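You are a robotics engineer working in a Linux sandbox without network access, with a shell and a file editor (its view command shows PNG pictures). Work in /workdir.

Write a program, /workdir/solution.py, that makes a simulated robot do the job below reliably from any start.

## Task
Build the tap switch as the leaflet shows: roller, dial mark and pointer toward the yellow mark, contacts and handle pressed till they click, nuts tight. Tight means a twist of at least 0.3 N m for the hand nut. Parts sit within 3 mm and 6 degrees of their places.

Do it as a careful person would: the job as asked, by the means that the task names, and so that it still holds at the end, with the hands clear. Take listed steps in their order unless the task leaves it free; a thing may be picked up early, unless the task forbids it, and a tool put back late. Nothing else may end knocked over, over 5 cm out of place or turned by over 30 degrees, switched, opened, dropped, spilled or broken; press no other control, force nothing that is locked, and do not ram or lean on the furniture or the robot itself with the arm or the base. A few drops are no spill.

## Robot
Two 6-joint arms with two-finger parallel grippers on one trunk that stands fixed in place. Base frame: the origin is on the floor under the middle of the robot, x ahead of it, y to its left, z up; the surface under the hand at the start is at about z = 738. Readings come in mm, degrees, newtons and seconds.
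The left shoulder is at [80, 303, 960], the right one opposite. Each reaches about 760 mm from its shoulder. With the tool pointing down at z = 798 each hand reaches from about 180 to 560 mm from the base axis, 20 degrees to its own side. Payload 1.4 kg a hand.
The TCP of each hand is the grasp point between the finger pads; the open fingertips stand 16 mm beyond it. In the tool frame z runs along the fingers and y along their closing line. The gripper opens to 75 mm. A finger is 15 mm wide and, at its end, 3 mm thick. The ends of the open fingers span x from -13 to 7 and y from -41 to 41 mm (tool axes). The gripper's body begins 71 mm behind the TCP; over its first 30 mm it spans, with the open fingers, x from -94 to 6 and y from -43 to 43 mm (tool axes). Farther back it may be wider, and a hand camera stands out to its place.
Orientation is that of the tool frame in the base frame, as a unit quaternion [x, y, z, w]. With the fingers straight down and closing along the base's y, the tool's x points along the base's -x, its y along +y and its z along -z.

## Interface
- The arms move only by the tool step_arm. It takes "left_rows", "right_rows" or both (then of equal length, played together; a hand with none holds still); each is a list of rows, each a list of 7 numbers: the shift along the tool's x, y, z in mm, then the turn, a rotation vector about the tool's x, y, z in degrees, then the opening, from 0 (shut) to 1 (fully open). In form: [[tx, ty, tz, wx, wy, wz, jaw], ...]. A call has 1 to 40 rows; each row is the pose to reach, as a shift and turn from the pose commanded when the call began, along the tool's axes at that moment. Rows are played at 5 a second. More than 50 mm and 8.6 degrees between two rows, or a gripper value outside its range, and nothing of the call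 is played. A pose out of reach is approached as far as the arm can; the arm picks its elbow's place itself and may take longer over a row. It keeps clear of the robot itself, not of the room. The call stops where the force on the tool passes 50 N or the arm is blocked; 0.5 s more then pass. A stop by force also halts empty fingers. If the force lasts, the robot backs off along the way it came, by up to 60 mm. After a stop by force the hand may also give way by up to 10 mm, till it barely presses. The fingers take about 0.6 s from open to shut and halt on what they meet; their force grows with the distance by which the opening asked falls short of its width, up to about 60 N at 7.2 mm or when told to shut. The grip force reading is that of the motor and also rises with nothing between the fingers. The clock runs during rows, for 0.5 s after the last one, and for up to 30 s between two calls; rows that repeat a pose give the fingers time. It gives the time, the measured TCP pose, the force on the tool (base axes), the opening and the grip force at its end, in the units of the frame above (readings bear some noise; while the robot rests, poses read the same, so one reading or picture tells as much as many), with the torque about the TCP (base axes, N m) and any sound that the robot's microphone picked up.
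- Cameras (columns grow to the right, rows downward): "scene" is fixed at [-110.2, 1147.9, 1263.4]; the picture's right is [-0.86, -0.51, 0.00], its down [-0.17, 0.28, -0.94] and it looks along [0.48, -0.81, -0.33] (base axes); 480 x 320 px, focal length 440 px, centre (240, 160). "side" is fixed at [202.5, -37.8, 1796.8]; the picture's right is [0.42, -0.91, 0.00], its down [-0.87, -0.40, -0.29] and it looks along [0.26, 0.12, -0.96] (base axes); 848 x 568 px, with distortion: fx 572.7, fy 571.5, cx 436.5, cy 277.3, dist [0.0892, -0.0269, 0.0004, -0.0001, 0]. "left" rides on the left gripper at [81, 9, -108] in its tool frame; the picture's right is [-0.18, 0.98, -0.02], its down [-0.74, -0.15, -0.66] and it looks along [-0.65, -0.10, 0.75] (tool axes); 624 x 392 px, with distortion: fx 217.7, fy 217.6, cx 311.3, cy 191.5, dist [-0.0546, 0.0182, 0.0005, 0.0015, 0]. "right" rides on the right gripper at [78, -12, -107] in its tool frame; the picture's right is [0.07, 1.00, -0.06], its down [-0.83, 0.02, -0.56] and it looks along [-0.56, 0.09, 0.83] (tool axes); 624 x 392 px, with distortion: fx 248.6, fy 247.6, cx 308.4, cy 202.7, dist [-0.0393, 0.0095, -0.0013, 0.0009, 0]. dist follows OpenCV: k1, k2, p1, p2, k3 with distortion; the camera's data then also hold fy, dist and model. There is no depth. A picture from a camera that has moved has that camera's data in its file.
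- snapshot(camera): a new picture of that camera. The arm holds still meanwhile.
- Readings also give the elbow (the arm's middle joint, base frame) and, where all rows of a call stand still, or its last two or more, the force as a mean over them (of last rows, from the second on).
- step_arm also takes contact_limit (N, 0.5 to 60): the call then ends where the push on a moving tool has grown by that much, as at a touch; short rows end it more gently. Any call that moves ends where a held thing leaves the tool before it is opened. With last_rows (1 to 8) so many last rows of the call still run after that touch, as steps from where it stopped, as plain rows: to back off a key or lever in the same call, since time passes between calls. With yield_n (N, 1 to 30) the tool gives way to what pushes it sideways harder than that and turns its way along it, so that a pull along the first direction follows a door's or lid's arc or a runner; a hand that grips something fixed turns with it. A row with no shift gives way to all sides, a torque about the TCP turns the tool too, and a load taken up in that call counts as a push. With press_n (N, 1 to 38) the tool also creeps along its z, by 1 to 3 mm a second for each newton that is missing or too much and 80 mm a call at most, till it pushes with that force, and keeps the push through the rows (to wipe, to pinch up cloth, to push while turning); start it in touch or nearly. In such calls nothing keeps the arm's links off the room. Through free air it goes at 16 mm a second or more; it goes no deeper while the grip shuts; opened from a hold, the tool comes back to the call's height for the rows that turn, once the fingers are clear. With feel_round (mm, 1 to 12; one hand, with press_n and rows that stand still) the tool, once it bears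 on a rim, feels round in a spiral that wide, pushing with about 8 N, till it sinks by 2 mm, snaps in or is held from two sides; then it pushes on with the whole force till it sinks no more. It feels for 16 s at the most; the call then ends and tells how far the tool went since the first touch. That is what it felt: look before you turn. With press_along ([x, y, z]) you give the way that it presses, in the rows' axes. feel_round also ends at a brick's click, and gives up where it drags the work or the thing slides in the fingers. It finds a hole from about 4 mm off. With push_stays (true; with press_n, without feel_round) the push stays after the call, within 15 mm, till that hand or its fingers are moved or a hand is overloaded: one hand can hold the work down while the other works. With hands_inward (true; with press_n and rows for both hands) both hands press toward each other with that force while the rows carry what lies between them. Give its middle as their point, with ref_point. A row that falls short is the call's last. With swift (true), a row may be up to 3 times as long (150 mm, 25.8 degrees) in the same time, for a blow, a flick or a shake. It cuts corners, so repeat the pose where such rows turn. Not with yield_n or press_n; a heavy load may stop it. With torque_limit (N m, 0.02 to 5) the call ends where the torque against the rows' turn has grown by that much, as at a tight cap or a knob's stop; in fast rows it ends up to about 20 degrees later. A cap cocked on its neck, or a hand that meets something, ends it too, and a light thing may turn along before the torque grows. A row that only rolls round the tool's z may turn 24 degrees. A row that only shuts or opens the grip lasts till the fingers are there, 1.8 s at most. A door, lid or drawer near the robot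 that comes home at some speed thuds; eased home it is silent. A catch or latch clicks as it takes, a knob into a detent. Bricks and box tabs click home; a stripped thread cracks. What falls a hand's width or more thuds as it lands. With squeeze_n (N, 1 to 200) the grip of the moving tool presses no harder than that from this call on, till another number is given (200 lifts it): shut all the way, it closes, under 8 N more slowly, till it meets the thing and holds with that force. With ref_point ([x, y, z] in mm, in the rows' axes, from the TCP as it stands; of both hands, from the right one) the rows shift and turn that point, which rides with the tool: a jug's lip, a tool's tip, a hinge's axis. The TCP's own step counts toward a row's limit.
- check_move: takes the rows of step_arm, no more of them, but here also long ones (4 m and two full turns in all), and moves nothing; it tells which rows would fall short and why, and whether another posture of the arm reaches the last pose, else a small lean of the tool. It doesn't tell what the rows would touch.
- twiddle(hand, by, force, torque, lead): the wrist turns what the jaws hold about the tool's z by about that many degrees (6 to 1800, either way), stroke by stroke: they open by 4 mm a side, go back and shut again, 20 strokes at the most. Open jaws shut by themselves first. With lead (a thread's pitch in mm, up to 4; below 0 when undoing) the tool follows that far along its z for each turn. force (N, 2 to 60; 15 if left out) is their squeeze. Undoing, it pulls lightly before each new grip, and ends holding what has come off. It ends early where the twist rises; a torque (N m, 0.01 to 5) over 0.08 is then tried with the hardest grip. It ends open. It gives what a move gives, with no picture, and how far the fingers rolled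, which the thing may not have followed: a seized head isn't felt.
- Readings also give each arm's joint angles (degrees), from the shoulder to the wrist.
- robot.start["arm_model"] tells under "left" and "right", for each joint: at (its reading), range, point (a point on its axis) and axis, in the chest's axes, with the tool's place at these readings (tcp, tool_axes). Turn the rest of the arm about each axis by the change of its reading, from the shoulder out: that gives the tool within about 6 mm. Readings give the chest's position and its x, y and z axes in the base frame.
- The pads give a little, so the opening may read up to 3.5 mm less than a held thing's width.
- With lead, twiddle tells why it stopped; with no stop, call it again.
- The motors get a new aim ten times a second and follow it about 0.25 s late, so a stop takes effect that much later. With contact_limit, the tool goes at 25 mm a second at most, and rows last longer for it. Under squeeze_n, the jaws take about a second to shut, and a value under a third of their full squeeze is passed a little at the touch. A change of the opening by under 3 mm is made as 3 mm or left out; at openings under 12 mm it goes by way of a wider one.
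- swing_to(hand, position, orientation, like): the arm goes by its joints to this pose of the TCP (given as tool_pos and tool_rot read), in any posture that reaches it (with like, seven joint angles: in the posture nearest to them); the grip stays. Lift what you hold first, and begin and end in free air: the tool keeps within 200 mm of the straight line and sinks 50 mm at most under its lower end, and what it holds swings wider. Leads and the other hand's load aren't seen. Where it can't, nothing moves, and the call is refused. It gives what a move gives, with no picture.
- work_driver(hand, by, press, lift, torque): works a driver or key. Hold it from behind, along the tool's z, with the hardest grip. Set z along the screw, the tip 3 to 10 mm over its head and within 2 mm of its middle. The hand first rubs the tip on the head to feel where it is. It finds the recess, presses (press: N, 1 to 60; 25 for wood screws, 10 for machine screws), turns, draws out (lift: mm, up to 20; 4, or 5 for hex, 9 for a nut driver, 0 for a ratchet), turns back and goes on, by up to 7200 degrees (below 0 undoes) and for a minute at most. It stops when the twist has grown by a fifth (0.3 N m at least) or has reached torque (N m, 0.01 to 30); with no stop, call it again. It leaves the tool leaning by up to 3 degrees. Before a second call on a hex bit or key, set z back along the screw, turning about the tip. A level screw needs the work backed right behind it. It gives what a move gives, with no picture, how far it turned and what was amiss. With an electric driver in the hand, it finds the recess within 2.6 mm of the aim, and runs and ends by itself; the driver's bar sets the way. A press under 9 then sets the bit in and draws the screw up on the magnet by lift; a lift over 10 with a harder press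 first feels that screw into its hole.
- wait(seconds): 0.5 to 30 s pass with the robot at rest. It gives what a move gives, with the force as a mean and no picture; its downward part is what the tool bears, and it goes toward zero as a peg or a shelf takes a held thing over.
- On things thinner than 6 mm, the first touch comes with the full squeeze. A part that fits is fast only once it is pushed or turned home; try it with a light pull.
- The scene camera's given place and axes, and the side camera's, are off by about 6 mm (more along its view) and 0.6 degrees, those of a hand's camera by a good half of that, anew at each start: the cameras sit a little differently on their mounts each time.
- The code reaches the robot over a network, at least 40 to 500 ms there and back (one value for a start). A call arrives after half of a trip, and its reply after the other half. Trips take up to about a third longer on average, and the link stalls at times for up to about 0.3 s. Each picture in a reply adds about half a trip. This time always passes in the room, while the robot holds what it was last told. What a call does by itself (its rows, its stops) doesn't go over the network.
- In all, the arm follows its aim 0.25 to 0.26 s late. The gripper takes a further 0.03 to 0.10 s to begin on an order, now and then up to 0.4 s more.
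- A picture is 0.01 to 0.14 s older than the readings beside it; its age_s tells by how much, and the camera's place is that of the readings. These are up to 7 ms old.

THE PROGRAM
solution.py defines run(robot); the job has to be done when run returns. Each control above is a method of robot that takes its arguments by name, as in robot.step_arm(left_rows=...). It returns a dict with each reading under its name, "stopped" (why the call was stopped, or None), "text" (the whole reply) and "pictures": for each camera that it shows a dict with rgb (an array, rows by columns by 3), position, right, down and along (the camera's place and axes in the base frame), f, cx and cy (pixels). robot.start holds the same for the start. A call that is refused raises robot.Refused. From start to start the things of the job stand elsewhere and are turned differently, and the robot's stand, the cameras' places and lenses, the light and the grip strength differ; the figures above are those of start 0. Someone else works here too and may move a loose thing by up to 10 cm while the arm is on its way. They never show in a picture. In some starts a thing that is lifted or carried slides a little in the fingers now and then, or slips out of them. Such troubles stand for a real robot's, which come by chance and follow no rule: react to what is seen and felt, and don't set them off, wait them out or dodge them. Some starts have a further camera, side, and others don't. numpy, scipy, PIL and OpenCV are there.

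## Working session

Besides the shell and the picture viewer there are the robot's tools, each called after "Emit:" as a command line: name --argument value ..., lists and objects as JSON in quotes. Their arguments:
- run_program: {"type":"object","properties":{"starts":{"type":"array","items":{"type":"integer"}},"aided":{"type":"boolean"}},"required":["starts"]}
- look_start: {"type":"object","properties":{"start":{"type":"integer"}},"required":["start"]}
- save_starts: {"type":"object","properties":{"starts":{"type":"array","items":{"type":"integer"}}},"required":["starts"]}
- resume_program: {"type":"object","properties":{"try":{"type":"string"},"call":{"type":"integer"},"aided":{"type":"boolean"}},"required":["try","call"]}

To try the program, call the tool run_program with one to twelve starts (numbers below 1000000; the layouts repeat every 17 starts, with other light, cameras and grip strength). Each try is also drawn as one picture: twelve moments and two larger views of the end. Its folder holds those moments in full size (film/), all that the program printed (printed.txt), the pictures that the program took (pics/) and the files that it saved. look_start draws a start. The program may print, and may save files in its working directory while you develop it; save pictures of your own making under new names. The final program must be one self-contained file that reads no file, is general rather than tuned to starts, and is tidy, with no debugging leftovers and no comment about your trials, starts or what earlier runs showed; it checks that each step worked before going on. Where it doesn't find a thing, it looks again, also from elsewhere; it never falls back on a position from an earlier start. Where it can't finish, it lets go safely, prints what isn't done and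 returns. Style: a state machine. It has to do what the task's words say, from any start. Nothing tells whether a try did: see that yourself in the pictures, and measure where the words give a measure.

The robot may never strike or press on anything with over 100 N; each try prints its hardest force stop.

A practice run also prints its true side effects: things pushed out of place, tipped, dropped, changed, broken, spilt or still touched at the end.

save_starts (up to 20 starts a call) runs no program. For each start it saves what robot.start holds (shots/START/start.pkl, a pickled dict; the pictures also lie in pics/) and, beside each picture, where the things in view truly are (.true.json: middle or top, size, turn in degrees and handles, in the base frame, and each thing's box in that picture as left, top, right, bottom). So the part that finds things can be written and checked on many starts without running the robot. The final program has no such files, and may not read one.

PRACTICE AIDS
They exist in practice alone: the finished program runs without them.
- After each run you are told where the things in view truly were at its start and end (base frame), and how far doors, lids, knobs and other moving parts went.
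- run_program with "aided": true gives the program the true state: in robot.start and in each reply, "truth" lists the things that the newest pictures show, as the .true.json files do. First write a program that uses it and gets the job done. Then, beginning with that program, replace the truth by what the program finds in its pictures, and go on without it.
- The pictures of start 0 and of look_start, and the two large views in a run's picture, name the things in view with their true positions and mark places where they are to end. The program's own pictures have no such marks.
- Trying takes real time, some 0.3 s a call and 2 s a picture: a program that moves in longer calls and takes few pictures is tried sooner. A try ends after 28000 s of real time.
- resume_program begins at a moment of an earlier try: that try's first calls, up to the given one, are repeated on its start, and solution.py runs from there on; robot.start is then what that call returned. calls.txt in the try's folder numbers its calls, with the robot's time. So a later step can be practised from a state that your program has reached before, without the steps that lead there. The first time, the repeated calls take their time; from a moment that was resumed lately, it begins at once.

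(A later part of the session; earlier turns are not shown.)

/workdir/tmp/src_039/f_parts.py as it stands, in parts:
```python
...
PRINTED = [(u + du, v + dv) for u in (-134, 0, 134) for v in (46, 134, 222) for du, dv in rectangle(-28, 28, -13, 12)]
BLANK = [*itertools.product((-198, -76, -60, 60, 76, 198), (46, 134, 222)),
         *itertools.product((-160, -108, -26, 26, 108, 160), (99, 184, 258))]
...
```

```bash
cd /workdir && sed -n 1,60p src/f_parts.py && sed -n 212,245p src/h_bench.py && sed -n 280,340p src/i_plan.py
```

```text
# ---------------------------------------------------------------- the parts
# A part's frame has its origin at the foot of its bore, z up and its mark toward -y. That of the base lies on its
# top face. Sizes are nominal; the catalogue scales them.

BASE_HEIGHT, STAND_HEIGHT = 27.5, 14.0
PINS, STUDS, MARK = circle(36, 0, n=6), circle(74, 0, n=2), np.array([0.0, -54, 0])
X, _, Z = np.eye(3)
ALONG_X, ALONG_Y, ALONG_Z = rot("z", 90), np.eye(4), rot("x", 90)  # lines along which the jaws close
UPRIGHT, LYING, UPSIDE_DOWN = np.eye(4), rot("x", 90), rot("y", 180)
TIGHT = 0.3  # N m
LOBE = 45  # degrees from one lobe of a hand nut to the next
TURNS = np.arange(0, 360, 15)
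STAND = Shape([prism(rectangle(-36, 36, -45, 45), -STAND_HEIGHT, 0)])  # what the dial plate first lies on

# The leaflet's frame lies in the middle of its foot, with x pointing behind it. It leans back, like a stair.
LEAFLET = Shape([prism(rectangle(x, 190, -210, 210), 0, 1.73 * (x + 5)) for x in range(0, 150, 5)])
SHEET = rot("z", -90) @ rot("x", 60)
PRINTED = [(u + du, v + dv) for u in (-134, 0, 134) for v in (46, 134, 222) for du, dv in rectangle(-28, 28, -13, 12)]
BLANK = [*itertools.product((-198, -76, -60, 60, 76, 198), (46, 134, 222)),
         *itertools.product((-160, -108, -26, 26, 108, 160), (99, 184, 258))]


def base_shape():
    solids = [prism(rectangle(-90, 90, -62.5, 62.5), -7.5, 0, WARM),
              prism(rectangle(-95, 95, -67.5, 67.5), -27.5, -7.5), turned([(3.5, 0), (3.5, 18.8), (2.9, 19.8)])]
    solids += [turned([(4, 0), (4, 63.5), (3.6, 64.5)], ANY, x) for x in STUDS[:, 0]]
    solids += [turned([(2.5, 0), (2.5, 12.1), (1.7, 13.1)], None, x, y) for x, y, _ in PINS]
    loops = [flat([(-12.6, -60.4), (12.6, -60.4), (0, -41.6)], 0.2), circle(2.9, 19.8)]
    loops += [circle(4.05, 1.35, x, y) for x, y in rectangle(-80, 80, -53, 53)]
    for x, y, _ in PINS:
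        loops += [circle(8.2, 0.3, x, y), circle(1.7, 13.1, x, y), circle(1.4, 0.7, 1.55 * x, 1.55 * y)]
    return Shape(solids, [(loop, LIGHT, 1) for loop in loops])


def contact_shape():
    return Shape([turned([(6.2, 0), (6.8, 0.7), (6.8, 21.5), (5.1, 23.7)], GOLD)], [(circle(2.8, -0.1), DARK, -1)])


def rotor_shape():
    return Shape([turned([(8.2, 0), (8.2, 24.2)], WARM), prism(rectangle(-7.5, 7.5, -27.4, 7.6), 24.2, 29.3, WARM),
                  turned([(12.8, 0.3), (12.8, 21.5)], WARM, 0, -21.4), turned([(6.05, 29.3), (6.05, 55.5)], WARM),
                  prism(rectangle(-4.05, 4.05, -4.05, 4.05), 55.5, 66.5, ANY)])


def spacer_shape():
    return Shape([turned([(10.9, 0), (10.9, 43.3)], ANY)],
                 [(circle(10.9, 43.4), ANY, 1), (circle(4.5, 43.4), DARK, 1), (circle(4.5, -0.1), DARK, -1)])


def plate_shape():
    half = np.vstack([flat([(39, -17.9), (90, -17.9), (90, 17.9), (39, 17.9)], 8.05), circle(43, 8.05, n=120)[9:52]])
    marks = [(np.vstack([half, half * [-1, -1, 1]]), ANY, 1), (flat([(-13, -40.4), (13, -40.4), (0, -19)], 8), GOLD, 1)]
    marks += [(circle(r, 8, x), DARK, 1) for r, x in ((4.9, -74), (7.2, 0), (4.9, 74))]
    return Shape([turned([(43, 0), (43, 8)]), prism(rectangle(-90, 90, -17.9, 17.9), 0, 8)], marks)


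def nut_shape():
    marks = [(circle(r, z), tone, side) for r, tone in ((6, LIGHT), (4, DARK)) for z, side in ((17.7, 1), (-0.1, -1))]
                yellow = view.sample(marks) @ (0, 1, -1)
                note("base", place, found.score * 100, found.pose[:3, 3], yellow * 100, view.shows(marks))
                if found.score > self.SURE and view.shows(marks).all() and np.ptp(yellow) > 0.15:
                    self.base = Part(kind, either_way[yellow.argmax()])
                    return True
        return False

    def discover_leaflet(self, views):
        """Adds the leaflet to the fixtures, where the views best show its nine pictures and the blank between them."""
        sheet = apply(SHEET, flat(PRINTED + BLANK, 0))
        guesses = np.mgrid[600:841:20, -360:361:15, -21:22:7, 95:106:10].reshape(4, -1).T  # x, y, turn, size in %
        for step in 1, 0.6, 0.3, 0.15, 0:
            poses = shift(*guesses.T[:2], self.table) @ rot("z", guesses[:, 2])
            points, votes, total = apply(poses, guesses[:, 3, None, None] / 100 * sheet), 0.0, 0.5
            for view in views:
                pixels = view.pixels(points)
                votes, total = votes + view.shows(pixels) * view.sample(pixels).min(-1), total + view.shows(pixels)
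            printed, blank = np.hsplit(votes / total, [len(PRINTED)])
            contrast = blank.mean(1) - blank.std(1) - printed.mean(1)
            best = contrast.argmax()
            found = LEAFLET.scaled(guesses[best, 3] / 100), poses[best]
            note("leaflet", guesses[best], contrast[best] * 100) if step in (0, 1) else 0
            guesses = guesses[best] + step * (np.mgrid[:5, :5, :5, :5].reshape(4, -1).T - 2) * (10, 10, 4, 4)
        if contrast[best] > 0.08:
            self.fixtures.append(found)

    def calibrate(self, views):
        """Learns from views of the base where it now stands, and corrects their poses."""
        calibration, earlier, table = self.calibration, len(self.calibration.sightings), self.table
        calibration.stands.append(np.r_[self.base.pose[:2, 3], heading(self.base.pose[:2, 0])])
        for slide, reaches in (36, (8, 5, 3, 1.5)), (0, (4, 2.5, 1.5)):
            del calibration.sightings[earlier:]
            for view in views:
                found = fit(view, self.kinds.base.shape, calibration.base, spread(20, 20, 20, 4, 4, 4),
                         for T, relief, pull in zip(way[::11], reliefs, pulls)]
                grazes = ~clutter.clear(apply(way[::2, None] @ grasps, arm.cloud(30, 20)), 14).all(0)
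                costs = np.maximum.accumulate(costs) + kind.drawbacks[chosen] + 3 * grazes
                for stage, price in (2, 0), (1, 3):  # the grasp serves all the way, or else half of it
                    move = Move(cost + price + costs[stage].min(), arm, base, grasps[costs[stage].argmin()], 8)
                    move.way = way if stage == 2 and length(end - start) < 200 else way[:12]
                    plans.append((move, way, blocking))
    return min(plans, key=lambda plan: plan[0].cost, default=(Move(np.inf), [], []))


def plan_part(bench, arms, parts, base_pose, reserved=()):
    """The best move for one of some parts of a kind."""
    router = Router(bench, arms, parts[0].kind, base_pose, reserved)
    move = cheapest(map(router.first_move, parts))
    if reserved or move.cost > 1.2:
        router.add_stopovers()
        move = cheapest(map(router.first_move, parts))
    return move if move.cost < np.inf else cheapest(map(router.nudge, parts))


def plan_next(bench, arms):
    """The base has to come to the work place, over a cleared way; then the parts follow in the leaflet's order."""
    if length(bench.base.pose[:2, 3] - WORK_PLACE) > 30 and not bench.fitted(bench.kinds.spacer):
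        tow, way, blocking = plan_tow(bench, arms)
        if tow.cost < np.inf:
            reserved = [(bench.kinds.base.shape, T) for T in way[::2]]
            groups = ([part for part in blocking if part.kind is kind] for kind in bench.kinds.order)
            return first_possible((plan_part(bench, arms, parts, way[-1], reserved) for parts in groups if parts), tow)
    return plan_part(bench, arms, bench.due, bench.base.pose)


def plan_freeing(bench, arms):
    """A move that takes away the nearest of the neighbours that hem in a part whose turn it is."""
    middles = np.array([point(part.pose, part.kind.shape.middle) for part in bench.due])
    reserved = [(Shape([turned([(130, 0), (130, 10)])]), shift(*middle)) for middle in middles]
    gaps = {part: length((apply(part.pose, part.kind.skin)[:, None] - middles)[..., :2]).min()
            for part in bench.loose if part not in bench.due}
    return first_possible(plan_part(bench, arms, [part], bench.base.pose, reserved)
                          for part in sorted(gaps, key=gaps.get) if gaps[part] < 130)
```

```bash
cd /workdir && cat src/j_job.py
```

```text
# ---------------------------------------------------------------- the job

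class State(Enum):
    SURVEY = auto()
    FIND_BASE = auto()
    PLAN = auto()
    INSPECT = auto()
    SEARCH = auto()
    TOW = auto()
    APPROACH = auto()
    NUDGE = auto()
    PICK_UP = auto()
    SET_DOWN = auto()
    INSERT = auto()
    PRESS = auto()
    VERIFY = auto()
    PRESS_AGAIN = auto()
    TIGHTEN = auto()
    RECOVER = auto()
    FINISH = auto()


# x, distance from the middle line, z and forward tilt of the hand for the pictures that cover the table
LOOKOUTS = ((300, 380, 1000, 0), (430, 380, 1000, 15), (555, 360, 975, 25), (500, 120, 975, 25), (430, 130, 1000, 15),
            (300, 130, 1000, 0))
SLIDING = spread(6, 4, 6, 1, 12, 4)  # how a part may slide and swivel between the pads


class Job:
    """A state machine: each state has a method of its name, which returns the next state."""

    def __init__(self, robot):
        self.robot = robot
        self.arms = [Arm(robot, hand) for hand in HANDS]
        self.arms[1].partner, self.arms[0].partner = self.arms
        self.bench = Bench(self.arms)
        self.arm = self.move = self.held = None
        self.leads = []  # places where a missing part may be
        self.random = np.random.default_rng(0)
        self.patience = 120  # plans that may still be made

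    def run(self, state=State.SURVEY):
        while state:
            note("STATE", state.name, job=self)
            try:
                state = getattr(self, state.name.lower())()
            except (Setback, self.robot.Refused, ValueError) as setback:
                note(traceback.format_exc()) if isinstance(setback, ValueError) else 0
                print(f"{state.name}: {setback}")
                self.patience -= 3
                state = None if state is State.FINISH else State.RECOVER if self.patience > -20 else State.FINISH

    # ---- helpers

    def park(self, arm):
        arm.travel(shift(250, 480 * arm.side, 960) @ rot("z", 45 * arm.side) @ DOWN, self.bench.relief())

    def call_up(self, arm):
        if self.arm not in (arm, None):
            self.park(self.arm)
        self.arm = arm
        return arm

    def look_from(self, arm, T):
        self.call_up(arm).jaw = FULL_OPENING
        arm.travel(T, self.bench.relief())
        return arm.look(self.bench.table)

    def look_over(self, arm):
        turn = rot("z", self.random.uniform(-25, 25) if self.bench.base else 0)
        return [self.look_from(arm, shift(x, y * arm.side, z) @ rot("y", -tilt) @ DOWN @ turn)
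                for x, y, z, tilt in LOOKOUTS]

    def look_at(self, arm, place, count, nearest=False):
        """Views of a place from postures that differ as much as they can, or else just enough."""
        stand_off = [shift(*-arm.eye[:3, 3] - distance * np.array([-0.27, 0, 0.96])) for distance in (260, 320)]
        tools = np.array([shift(*place) @ rot("z", turn) @ rot("y", tilt) @ rot("x", lean) @ DOWN @ back
                          for turn in TURNS for tilt in (-30, -15, 0, 15, 30) for lean in (-20, 0, 20)
                          for back in stand_off])
        (joints, leeway), (x, y, z) = arm.solve(tools), tools[:, :3, 3].T
        fine = (leeway > 8) & (z > self.bench.table + 145) & (y * arm.side > -200) & (x > 280) & (x < 560)
        fine[fine] = self.bench.relief().gap(apply(tools[fine], arm.cloud(FULL_OPENING, 30)), 20) > 20
        tools, joints = tools[fine], joints[fine]
        novelty = self.random.uniform(0.8, 1, len(tools)) * (70 if nearest else 200)
        for _ in range(min(count, len(tools))):
            best = np.argmax(novelty - 0.2 * abs(joints - arm.joints).max(1))
            yield self.look_from(arm, tools[best])
            novelty = np.minimum(novelty, length((joints - joints[best]) * (1, 1, 1, 2, 2, 0.7)))

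    def both_arms(self):
        return self.arm, self.arm.partner

    def forget(self, part):
        if part in self.bench.parts:
            self.leads = [point(part.pose, part.kind.shape.middle)]
            self.bench.parts.remove(part)

    def sight_held(self, view, held, doubt, slide):
        """Looks for the part between the fingers, at about a pose in the tool's frame."""
        arm, view = self.arm, copy.copy(view)
        view.free, axes = np.ones_like(view.free), np.kron(np.eye(2), arm.pose[:3, :3])
        fingers = [(gripper(round(arm.width)), arm.pose)]
        return fit(view, self.move.part.kind.shape, arm.pose @ held, axes @ doubt @ axes.T, fingers, slide)

    def carry(self, T):
        """Takes the held part to a pose, and sees how it now sits in the fingers."""
        arm, part = self.arm, self.move.part
        arm.travel(T @ inverse(self.held), self.bench.relief([part]), apply(self.held, part.kind.skin))
        view = arm.look(self.bench.table)
        kept = self.sight_held(view, self.held, spread(2, 0.5, 1.5, 0.5, 2, 1), 8)
        slid = self.sight_held(view, self.held, SLIDING, 20)
        for sinking in (8, 16) if 0 < kept.score < 0.45 else ():
            slid = best_fit([slid, self.sight_held(view, shift(*-sinking * arm.pose[2, :3]) @ self.held, SLIDING, 8)])
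        found = slid if slid.score > kept.score + 0.2 else kept
        note("in hand", kept.score * 100, slid.score * 100, found.share * 100, difference(inverse(arm.pose) @ found.pose, self.held), arm.width, view=view, items=[(part.kind.shape, found.pose)])
        if found.score > 0.2:
            self.held = inverse(arm.pose) @ found.pose
        elif found.share > 0.1 and len(self.move.way) > 1:
            raise Setback(f"the {part.kind.name} doesn't sit right in the fingers")
        part.pose = arm.pose @ self.held
        return view

    def sight_seat(self, view, seat):
        found = self.bench.sight_base(view)
        note("base", found.score * 100, found.share * 100, difference(found.pose, self.bench.base.pose), view=view, items=[(self.bench.kinds.base.shape, found.pose)])
        if found.score < self.bench.SURE:
            self.bench.base_moved = True
            raise Setback("the base is not where it was")
        return found.pose @ seat

    def touch(self, home, height):
        """Brings the tool over a pose, just clear of a height, and lowers it. Tells how far above the pose it stays."""
        arm, above = self.arm, shift(z=height + 3) @ home
        arm.follow([shift(z=max(above[2, 3] - arm.pose[2, 3], 0)) @ arm.pose, above, above])
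        arm.settle(above, (0.8, 0.8, 2), 3)
        return arm.lower(home)

    def screw_down(self, start, roll):
        """Runs a nut down in long strokes, and in small steps where it resists. Gives the twist that it has taken."""
        arm, move, turned, wary, twists = self.arm, self.move, 0, 0, [0]

        def roll_by(degrees, **options):
            tools = start @ rot("z", roll + np.linspace(0, degrees, int(abs(degrees) / 8) + 2)[1:])
            return arm.follow([*tools, tools[-1]], **options)

        while turned < 3600 and len(twists) < 12 and max(twists) < 2 * TIGHT:
            if roll > move.sweep - 4:
                back = roll // LOBE * LOBE or roll  # whole lobes, so that the shutting fingers don't turn the nut
                arm.grip(move.width + 2 * PLAY)
                roll_by(-back)
                roll -= back
            if arm.jaw:
                arm.grip(0, squeeze_n=200)
            if abs(arm.width - move.width) > 5:
                raise Setback("the fingers missed the hand nut")
            stroke = 4 if wary else move.sweep - roll
            stopped = roll_by(stroke, torque_limit=1.0 if wary else 0.4)["stopped"]
            if stopped:
                self.bear_down()
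                stroke = wrap(heading((inverse(start) @ arm.pose)[:2, 0]) - roll - stroke / 2) + stroke / 2
            roll, turned, resists = roll + stroke, turned + max(stroke, 4), arm.twist > TIGHT / 2
            note("stroke", wary, roll, turned, arm.width, arm.twist * 100, difference(arm.pose, start @ rot("z", roll)), arm.strain[5], bool(stopped), arm.heard)
            wary = 2 if stopped or resists else max(wary - 1, 0)
            twists = twists + [arm.twist] * resists if wary else [0]
        return max(twists)

    def bear_down(self):
        if self.move.hold.arm:
            self.move.hold.arm.follow([self.move.hold.tool] * 4, np.outer([3, 7, 11, 12], -Z))

    @contextlib.contextmanager
    def base_held(self):
        """Meanwhile the other hand holds the base down, if there is room for it."""
        hold, arm = self.move.hold, self.move.hold.arm
        note("hold", hold.cost, hold.arm and hold.tool[:3, 2:].T.ravel())
        if arm is None:
            yield
            return
        try:
            arm.jaw = 0
            arm.travel(shift(z=25) @ hold.tool, self.bench.relief())
            arm.line(hold.tool, 40)
            self.bear_down()
            note("holding", difference(arm.pose, hold.tool))
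            yield
        finally:
            note("held", difference(arm.pose, hold.tool))
            arm.line(shift(z=20) @ arm.pose, 40)
            self.park(arm)

    def let_go(self, rise):
        if abs(self.arm.strain).max() > 1.2:
            self.arm.follow([self.arm.pose])
        self.arm.grip(self.move.width + 2 * PLAY)
        self.held = None
        self.arm.line(shift(z=rise) @ self.arm.pose)

    def release(self, rise):
        """Lets go of the part and gives a view of it. If it clings to a finger, it is put back and let go anew."""
        arm, bench, part = self.arm, self.bench, self.move.part
        tool, hanging = arm.pose, shift(y=[-PLAY, PLAY]) @ self.held
        for _ in range(4):
            self.let_go(rise)
            view = arm.look(bench.table)
            found = best_fit(self.sight_held(view, T, spread(2, 2, 2, 4, 4, 4), 8) for T in hanging)
            note("cling", part.kind.name, found.score * 100, found.share * 100, bench.locate(part, [view], 6).score * 100, view=view, items=[(part.kind.shape, found.pose)])
            if found.score < bench.SURE or found.score < bench.locate(part, [view], 6).score + 0.15:
                return view
            arm.line(tool, 40)
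            arm.grip(0, squeeze_n=10)
        raise Setback(f"the {part.kind.name} clings to a finger")

    # ---- states

    def survey(self):
        """Finds the base, calibrates the arms on it, and finds the parts."""
        bench, views = self.bench, []
        self.arm = self.arms[1]
        for arm in self.arms:
            for y, z in (300, 900), (220, 930), (380, 880):
                self.call_up(arm).travel(shift(330, y * arm.side, z) @ rot("y", 10) @ DOWN, bench.relief())
                if arm.find_eye(bench.table):
                    break
            views += self.look_over(arm)
        if not bench.discover_base(views):
            self.patience -= 25
            raise Setback("the base is not to be seen")
        closer = [view for arm in self.both_arms() for view in self.look_at(arm, bench.base.pose[:3, 3], 4)]
        bench.calibrate(views + closer)
        self.leads = bench.discover(views + closer)
        if not bench.fixtures:
            bench.fixtures = [(STAND, part.pose) for part in bench.loose if part.kind is bench.kinds.plate]
            bench.discover_leaflet(views)
        return State.PLAN

    def find_base(self):
        """Calibrates the arms on the base, after it has been moved."""
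        bench, place = self.bench, self.bench.base.pose[:3, 3]
        views = [view for arm in self.both_arms() for view in self.look_at(arm, place, 4)]
        if not bench.discover_base(views):
            return State.SURVEY
        bench.calibrate(views)
        self.leads = bench.discover(views)
        return State.PLAN

    def plan(self):
        """Chooses what comes next."""
        bench = self.bench
        self.patience, self.move = self.patience - 1, None
        if self.patience <= 0:
            return State.FINISH
        if bench.base_moved:
            return State.FIND_BASE
        for part in bench.fitted():
            if not part.fast and part.tries < 3:
                part.tries += 1
                is_nut = part.kind is bench.kinds.nut
                planner, state = (plan_twist, State.TIGHTEN) if is_nut else (plan_press, State.PRESS_AGAIN)
                self.move = planner(bench, self.both_arms(), part)
                return state if self.move.cost < np.inf else State.FINISH
        if not bench.complete:
            return State.SEARCH
        if not bench.loose:
            return State.FINISH
        self.move = Move(np.inf)
        for planner, elbow_limit in itertools.product((plan_next, plan_freeing), ELBOW_LIMITS):
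            if self.move.cost > LAST_RESORT:
                for arm in self.arms:
                    arm.elbow_limit = elbow_limit
                self.move = cheapest([self.move, planner(bench, self.arms)])
        if self.move.cost == np.inf:
            return State.INSPECT
        return State.TOW if self.move.part is bench.base else State.APPROACH

    def inspect(self):
        """Has a closer look at the parts that no move was found for: they may lie better than it seemed from afar."""
        bench = self.bench
        self.patience -= 15
        for part in bench.due:
            place = point(part.pose, part.kind.shape.middle)
            arm = min(self.arms, key=lambda arm: length(place - arm.mount[:3, 3]))
            toward = shift(*place) @ rot("z", heading(place - arm.mount[:3, 3]))
            tools = np.array([toward @ shift(-back, 0, up) @ rot("y", -tilt) @ DOWN
                              for back in range(10, 150, 10) for up in (70, 140) for tilt in (0, 20, 35, 45)])
            for T in tools[np.isfinite(effort(arm, tools, FULL_OPENING, bench.relief(), 20, (20, 20)))][:1]:
                found = bench.locate(part, [self.look_from(arm, T)], 12)
                note("inspected", part.kind.name, found.score * 100, found.pose[:3, 3], difference(found.pose, part.pose))
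                if found.score > bench.SURE:
                    part.pose = found.pose
                else:
                    self.forget(part)
        return State.PLAN

    def search(self):
        """Looks for missing parts, first where they are suspected, then all over the table."""
        bench = self.bench
        if self.leads:
            x, y, _ = self.leads.pop(0)
            arm = self.arm if y * self.arm.side > -100 else self.arm.partner
            views = []
            for view in self.look_at(arm, (np.clip(x, 300, 580), y, bench.table), 3, nearest=True):
                views.append(view)
                if len(views) > 1:
                    bench.discover(views)
                if bench.complete:
                    break
        else:
            self.patience -= 10
            self.leads = bench.discover([view for arm in self.both_arms() for view in self.look_over(arm)])
        return State.PLAN

    def tow(self):
        """Tows the base by a stud, pulling as hard as its friction turns out to demand."""
        move, bench = self.move, self.bench
        arm = self.call_up(move.arm)
        arm.jaw = 32
        arm.travel(shift(z=70) @ move.tool, bench.relief())
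        tool = self.sight_seat(arm.look(bench.table), move.grasp)
        arm.follow(shift(z=[60, 50, 34, 17, 0, 0]) @ tool)
        arm.settle(tool, 2)
        arm.grip(0, squeeze_n=200)
        if arm.width < 3:
            raise Setback("the fingers missed the stud")
        tools, bench.base_moved = move.way @ move.grasp, True
        pull, ways = 7.0, unit(np.gradient(point(tools, PINCH), axis=0))
        for leg in np.array_split(range(len(tools)), len(tools) // 3):
            arm.follow(tools[leg], pull * ways[leg])
            lag = point(tools[leg[-1]] - arm.pose, PINCH) @ ways[leg[-1]]
            pull = np.clip(pull + 0.22 * lag, 2, 20)
        note("towed", pull, difference(arm.pose, tools[-1]), arm.width, move.way[-1][:2, 3], heading(move.way[-1][:2, 0]))
        bench.base.pose = shift(*(point(arm.pose, PINCH) - point(tools[-1], PINCH))[:2]) @ move.way[-1]
        self.let_go(60)
        return State.FIND_BASE

    def approach(self):
        """Hovers over the part and sees whether it is still there."""
        move, bench = self.move, self.bench
        arm, part = self.call_up(move.arm), move.part
        arm.jaw = min(FULL_OPENING, 2 * part.kind.shape.radius + 20)
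        arm.travel(shift(z=60) @ move.tool, bench.relief())
        view = arm.look(bench.table)
        found = bench.locate(part, [view], 8, enough=bench.LIKELY)
        note(arm.hand, part.kind.name, type(move).__name__, move.cost, found.score * 100, found.share * 100, found.pose[:3, 3], difference(found.pose, part.pose), view=view, items=[(part.kind.shape, found.pose)])
        if found.score < (bench.LIKELY if part.kind is bench.kinds.spacer else bench.SURE - 0.05):
            self.forget(part)
            return State.SEARCH
        off, planned = difference(found.pose, part.pose), move.tool
        move.follow(found.pose @ inverse(part.pose) if len(part.kind.twins(part.pose)) == 1 else shift(*off[:3]))
        move.follow(shift(z=0.6 * max(found.rise, 0)))
        part.pose = found.pose
        if length(off[:3]) > 12 + 5 * part.surprises or arm.solve(move.tool)[1] < -2:
            arm.mishaps.append(planned)
            part.surprises += 1
            return State.PLAN
        part.surprises = 0
        return State.NUDGE if isinstance(move, Nudge) else State.PICK_UP

    def nudge(self):
        arm, tools = self.arm, self.move.tools
        arm.jaw = 0
        above = shift(z=35) @ tools[0]
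        arm.follow([above, above, *(T for A, B in zip([above, *tools], tools) for T in between(A, B, 5)), tools[-1]])
        arm.line(shift(z=40) @ tools[-1])
        arm.mishaps.append(tools[0])  # should the part have stayed there, another pull is preferred
        self.move.part.pose = self.move.outcome
        self.forget(self.move.part)
        return State.SEARCH

    def pick_up(self):
        arm, move = self.arm, self.move
        arm.jaw = min(FULL_OPENING, move.width + 2 * PLAY)
        arm.follow(shift(z=[50, 40, 28, 16, 6, 0, 0]) @ move.tool)
        note("down", difference(arm.pose, move.tool))
        arm.settle(move.tool, (2.5, 2.5, 2), 2)
        arm.grip(0, squeeze_n=35)
        note("gripped", arm.width, move.width, difference(arm.pose, move.tool))
        if abs(arm.width - move.width) > 5:
            raise Setback(f"the fingers missed the {move.part.kind.name}")
        slip = difference(inverse(arm.pose) @ move.tool, np.eye(4)) * (1, 0, 1, 0, 1, 0)  # the pads set the rest right
        self.held = nudged(np.eye(4), slip) @ inverse(move.grasp)
        return State.SET_DOWN if move.seat is None else State.INSERT

    def set_down(self):
        arm, part, goal = self.arm, self.move.part, self.move.way[-1]
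        above = shift(z=30) @ eased(goal @ inverse(self.held), 16)
        self.carry(above @ self.held)
        tool = eased(goal @ inverse(self.held), 16)
        arm.follow(shift(z=[18, 8, 3, 0, -2, -2]) @ tool)
        note("set", difference(arm.pose, tool), goal[:3, 3], difference(arm.pose @ self.held, goal))
        part.pose = shift(*difference(arm.pose, tool)[:2]) @ goal
        self.release(35)
        return State.PLAN

    def insert(self):
        """Puts the part on its pin, feeling round about for it if it doesn't slide on at once."""
        arm, bench, kind, seat = self.arm, self.bench, self.move.part.kind, self.move.seat
        arm.heard = ""
        view = self.carry(shift(z=kind.entry + 12) @ bench.base.pose @ seat)
        place = self.sight_seat(view, seat)
        if kind is bench.kinds.nut:  # it sinks so little that the stud's height has to be felt first
            sight = unit(view.pose[:3, 3] - place[:3, 3])
            error = self.touch(place @ inverse(self.held) @ shift(y=5), kind.entry + 2) - kind.entry
            note("probed", error)
            place = shift(*np.clip(error, -4, 4) * sight / sight[2]) @ place
        height = kind.entry
        for attempt in range(3 if kind is bench.kinds.contact else 9):
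            sunk = kind.short + min(5 + attempt / 2, (kind.entry - kind.short) / 2)
            x, y, _ = point(rot("z", 137.5 * attempt), 1.3 * attempt ** 0.5 * X)
            turn = self.random.normal() * 40 / kind.shape.radius * (attempt > 1 and not kind.is_round)
            home = place @ shift(x, y) @ rot("z", turn) @ inverse(self.held)
            height = self.touch(home, height)
            note("tried", attempt, difference(arm.pose, place @ inverse(self.held)))
            if height > sunk:
                arm.rub(shift(z=height) @ home, 5)
                height = arm.lower(shift(*difference(arm.pose, home)[:2]) @ home)
                note("rubbed", attempt, difference(arm.pose, place @ inverse(self.held)))
            if height < sunk and length(difference(arm.pose @ self.held, place)[:2]) < 6:
                return State.PRESS if kind.clicks else State.VERIFY
            height = max(height, kind.entry - 2)
        raise Setback(f"the {kind.name} doesn't go on")

    def press(self):
        """Presses the held part harder and harder till it clicks."""
        self.arm.grip(0, squeeze_n=200)
        self.move.part.fast = self.arm.press_home()
        return State.VERIFY

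    def verify(self):
        """Lets go and, unless the part has clicked, sees whether it sits in its place."""
        arm, bench, part = self.arm, self.bench, self.move.part
        part.pose = bench.base.pose @ self.move.seat
        if part.fast:
            part.seat = self.move.seat
            self.let_go(45)
            return State.PLAN
        views = itertools.chain([self.release(45)], self.look_at(arm, part.pose[:3, 3], 2))
        part.seat = self.move.seat
        if any(bench.shows_seated(part, view) for view in views):
            part.fast = not part.kind.short
        else:
            print(f"The {part.kind.name} is not in its place.")
            self.forget(part)
        return State.PLAN

    def press_again(self):
        """Presses a part home with shut fingers on its top."""
        bench, move = self.bench, self.move
        arm = self.call_up(move.arm)
        arm.jaw = 0
        arm.travel(shift(z=35) @ move.tool, bench.relief())
        tool = self.sight_seat(arm.look(bench.table), move.part.seat) @ move.grasp
        arm.line(shift(z=5) @ tool, 50)
        arm.settle(shift(z=5) @ tool, (0.8, 0.8, 2))
        arm.heard = ""
        arm.lower(tool)
        move.part.fast = arm.press_home()
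        arm.line(shift(z=35) @ tool)
        return State.PLAN

    def tighten(self):
        bench, move = self.bench, self.move
        arm, roll = self.call_up(move.arm), move.sweep % LOBE
        arm.jaw = move.width + 2 * PLAY
        arm.travel(shift(z=35) @ move.tool @ rot("z", roll), bench.relief())
        start = self.sight_seat(arm.look(bench.table), move.part.seat) @ move.grasp
        arm.line(start @ rot("z", roll), 50)
        with self.base_held():
            move.part.fast = self.screw_down(start, roll) > TIGHT
            self.let_go(30)
        self.sight_seat(arm.look(bench.table), move.part.seat)
        return State.PLAN

    def recover(self):
        """Puts back what the hand still holds, or else has the part looked for."""
        arm, move = self.arm, self.move
        if not self.bench.base:
            return State.SURVEY if self.patience > 0 else State.FINISH
        arm.relax()
        if move and move.arm:
            move.arm.mishaps.append(move.tool if self.held is None else move.way[-1] @ move.grasp)
        if self.held is not None:
            arm.grip(0)
            if arm.width > 4 and self.patience > -10:
                clear = shift(z=move.part.kind.entry + 10) @ arm.pose
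                arm.line(clear, 40)
                if move.seat is not None and arm.pose[2, 3] < clear[2, 3] - 12:  # it is fast on its pin
                    return State.VERIFY
                move.way = move.way[:1]
                return State.SET_DOWN
            if arm.width > 4:  # it can't be taken back, so it is lowered onto whatever is below
                gap = self.bench.relief([move.part]).gap(apply(arm.pose @ self.held, move.part.kind.skin), 2)
                arm.line(shift(z=-max(gap, 0)) @ arm.pose, 40)
            move.part.pose, self.held = arm.pose @ self.held, None
        arm.grip(max(arm.width + 2 * PLAY, arm.jaw))
        if move and move.part and move.part.seat is None:
            self.forget(move.part)
        self.move = None
        arm.line(shift(z=np.clip(self.bench.table + 170 - arm.pose[2, 3], 0, 45)) @ arm.pose)
        return State.PLAN

    def finish(self):
        for kind in self.bench.kinds.order:
            fitted = self.bench.fitted(kind)
            if len(fitted) < len(kind.seats):
                print(f"Not done: {len(kind.seats) - len(fitted)} x {kind.name} not fitted.")
            if not all(part.fast for part in fitted):
                print(f"Not done: a {kind.name} is in its place, but not fast.")
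        for arm in self.both_arms():
            arm.jaw = FULL_OPENING
            self.park(arm)


def run(robot):
    Job(robot).run()
```

```bash
cd /workdir && python3 - <<'E'
import re
p='src/f_parts.py'; s=open(p).read()
a="# The leaflet's frame lies in the middle of its foot, with x pointing behind it. It leans back, like a stair.\n"
b="# The leaflet leans back by 30 degrees. Its frame lies in the middle of its lower edge, with x pointing behind it.\n# PRINTED are places on the sheet within its nine pictures, BLANK places between them.\n"
assert a in s
open(p,'w').write(s.replace(a,b))
p='src/i_plan.py'; s=open(p).read()
a='"""The best move for one of some parts of a kind."""'
b='"""The best move that brings any of these parts, all of one kind, nearer to its seat."""'
assert a in s
open(p,'w').write(s.replace(a,b))
E
./build.sh final && awk 'length>120' solution.py | wc -l && grep -n "note(\|traceback\|open(" solution.py; head -30 solution.py; cp solution.py tmp/final_040.py; rm -rf tmp/src_040; cp -r src tmp/src_040
```

```text
1930 solution.py
0
"""Builds the tap switch: six contacts, the rotor, two spacers, the dial plate, two hand nuts and the handle.

The hand cameras find the base and the parts by fitting the outlines of their shapes to the edges in the pictures.
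The base is also the target on which the arms' errors, the parts' scale and the table's height are calibrated. It is
towed to where both hands reach it from above. Each part is then picked up, set down and gripped anew if it lies badly,
checked in the fingers and put on its pin. Contacts and handle count as fast once they click, nuts once they take
the twist. `Job` is the state machine that runs all this.
"""

import contextlib
import copy
import itertools
from dataclasses import dataclass
from enum import Enum, auto
from functools import lru_cache

import cv2
import numpy as np
from scipy.optimize import least_squares
from scipy.spatial import ConvexHull
from scipy.spatial.transform import Rotation

HANDS = ("left", "right")


# ---------------------------------------------------------------- poses (4 x 4, mm, degrees)

def rot(axis, degrees):
    """Turn about the x, y or z axis; an array of angles gives a stack of poses."""
    a = np.radians(degrees)
```

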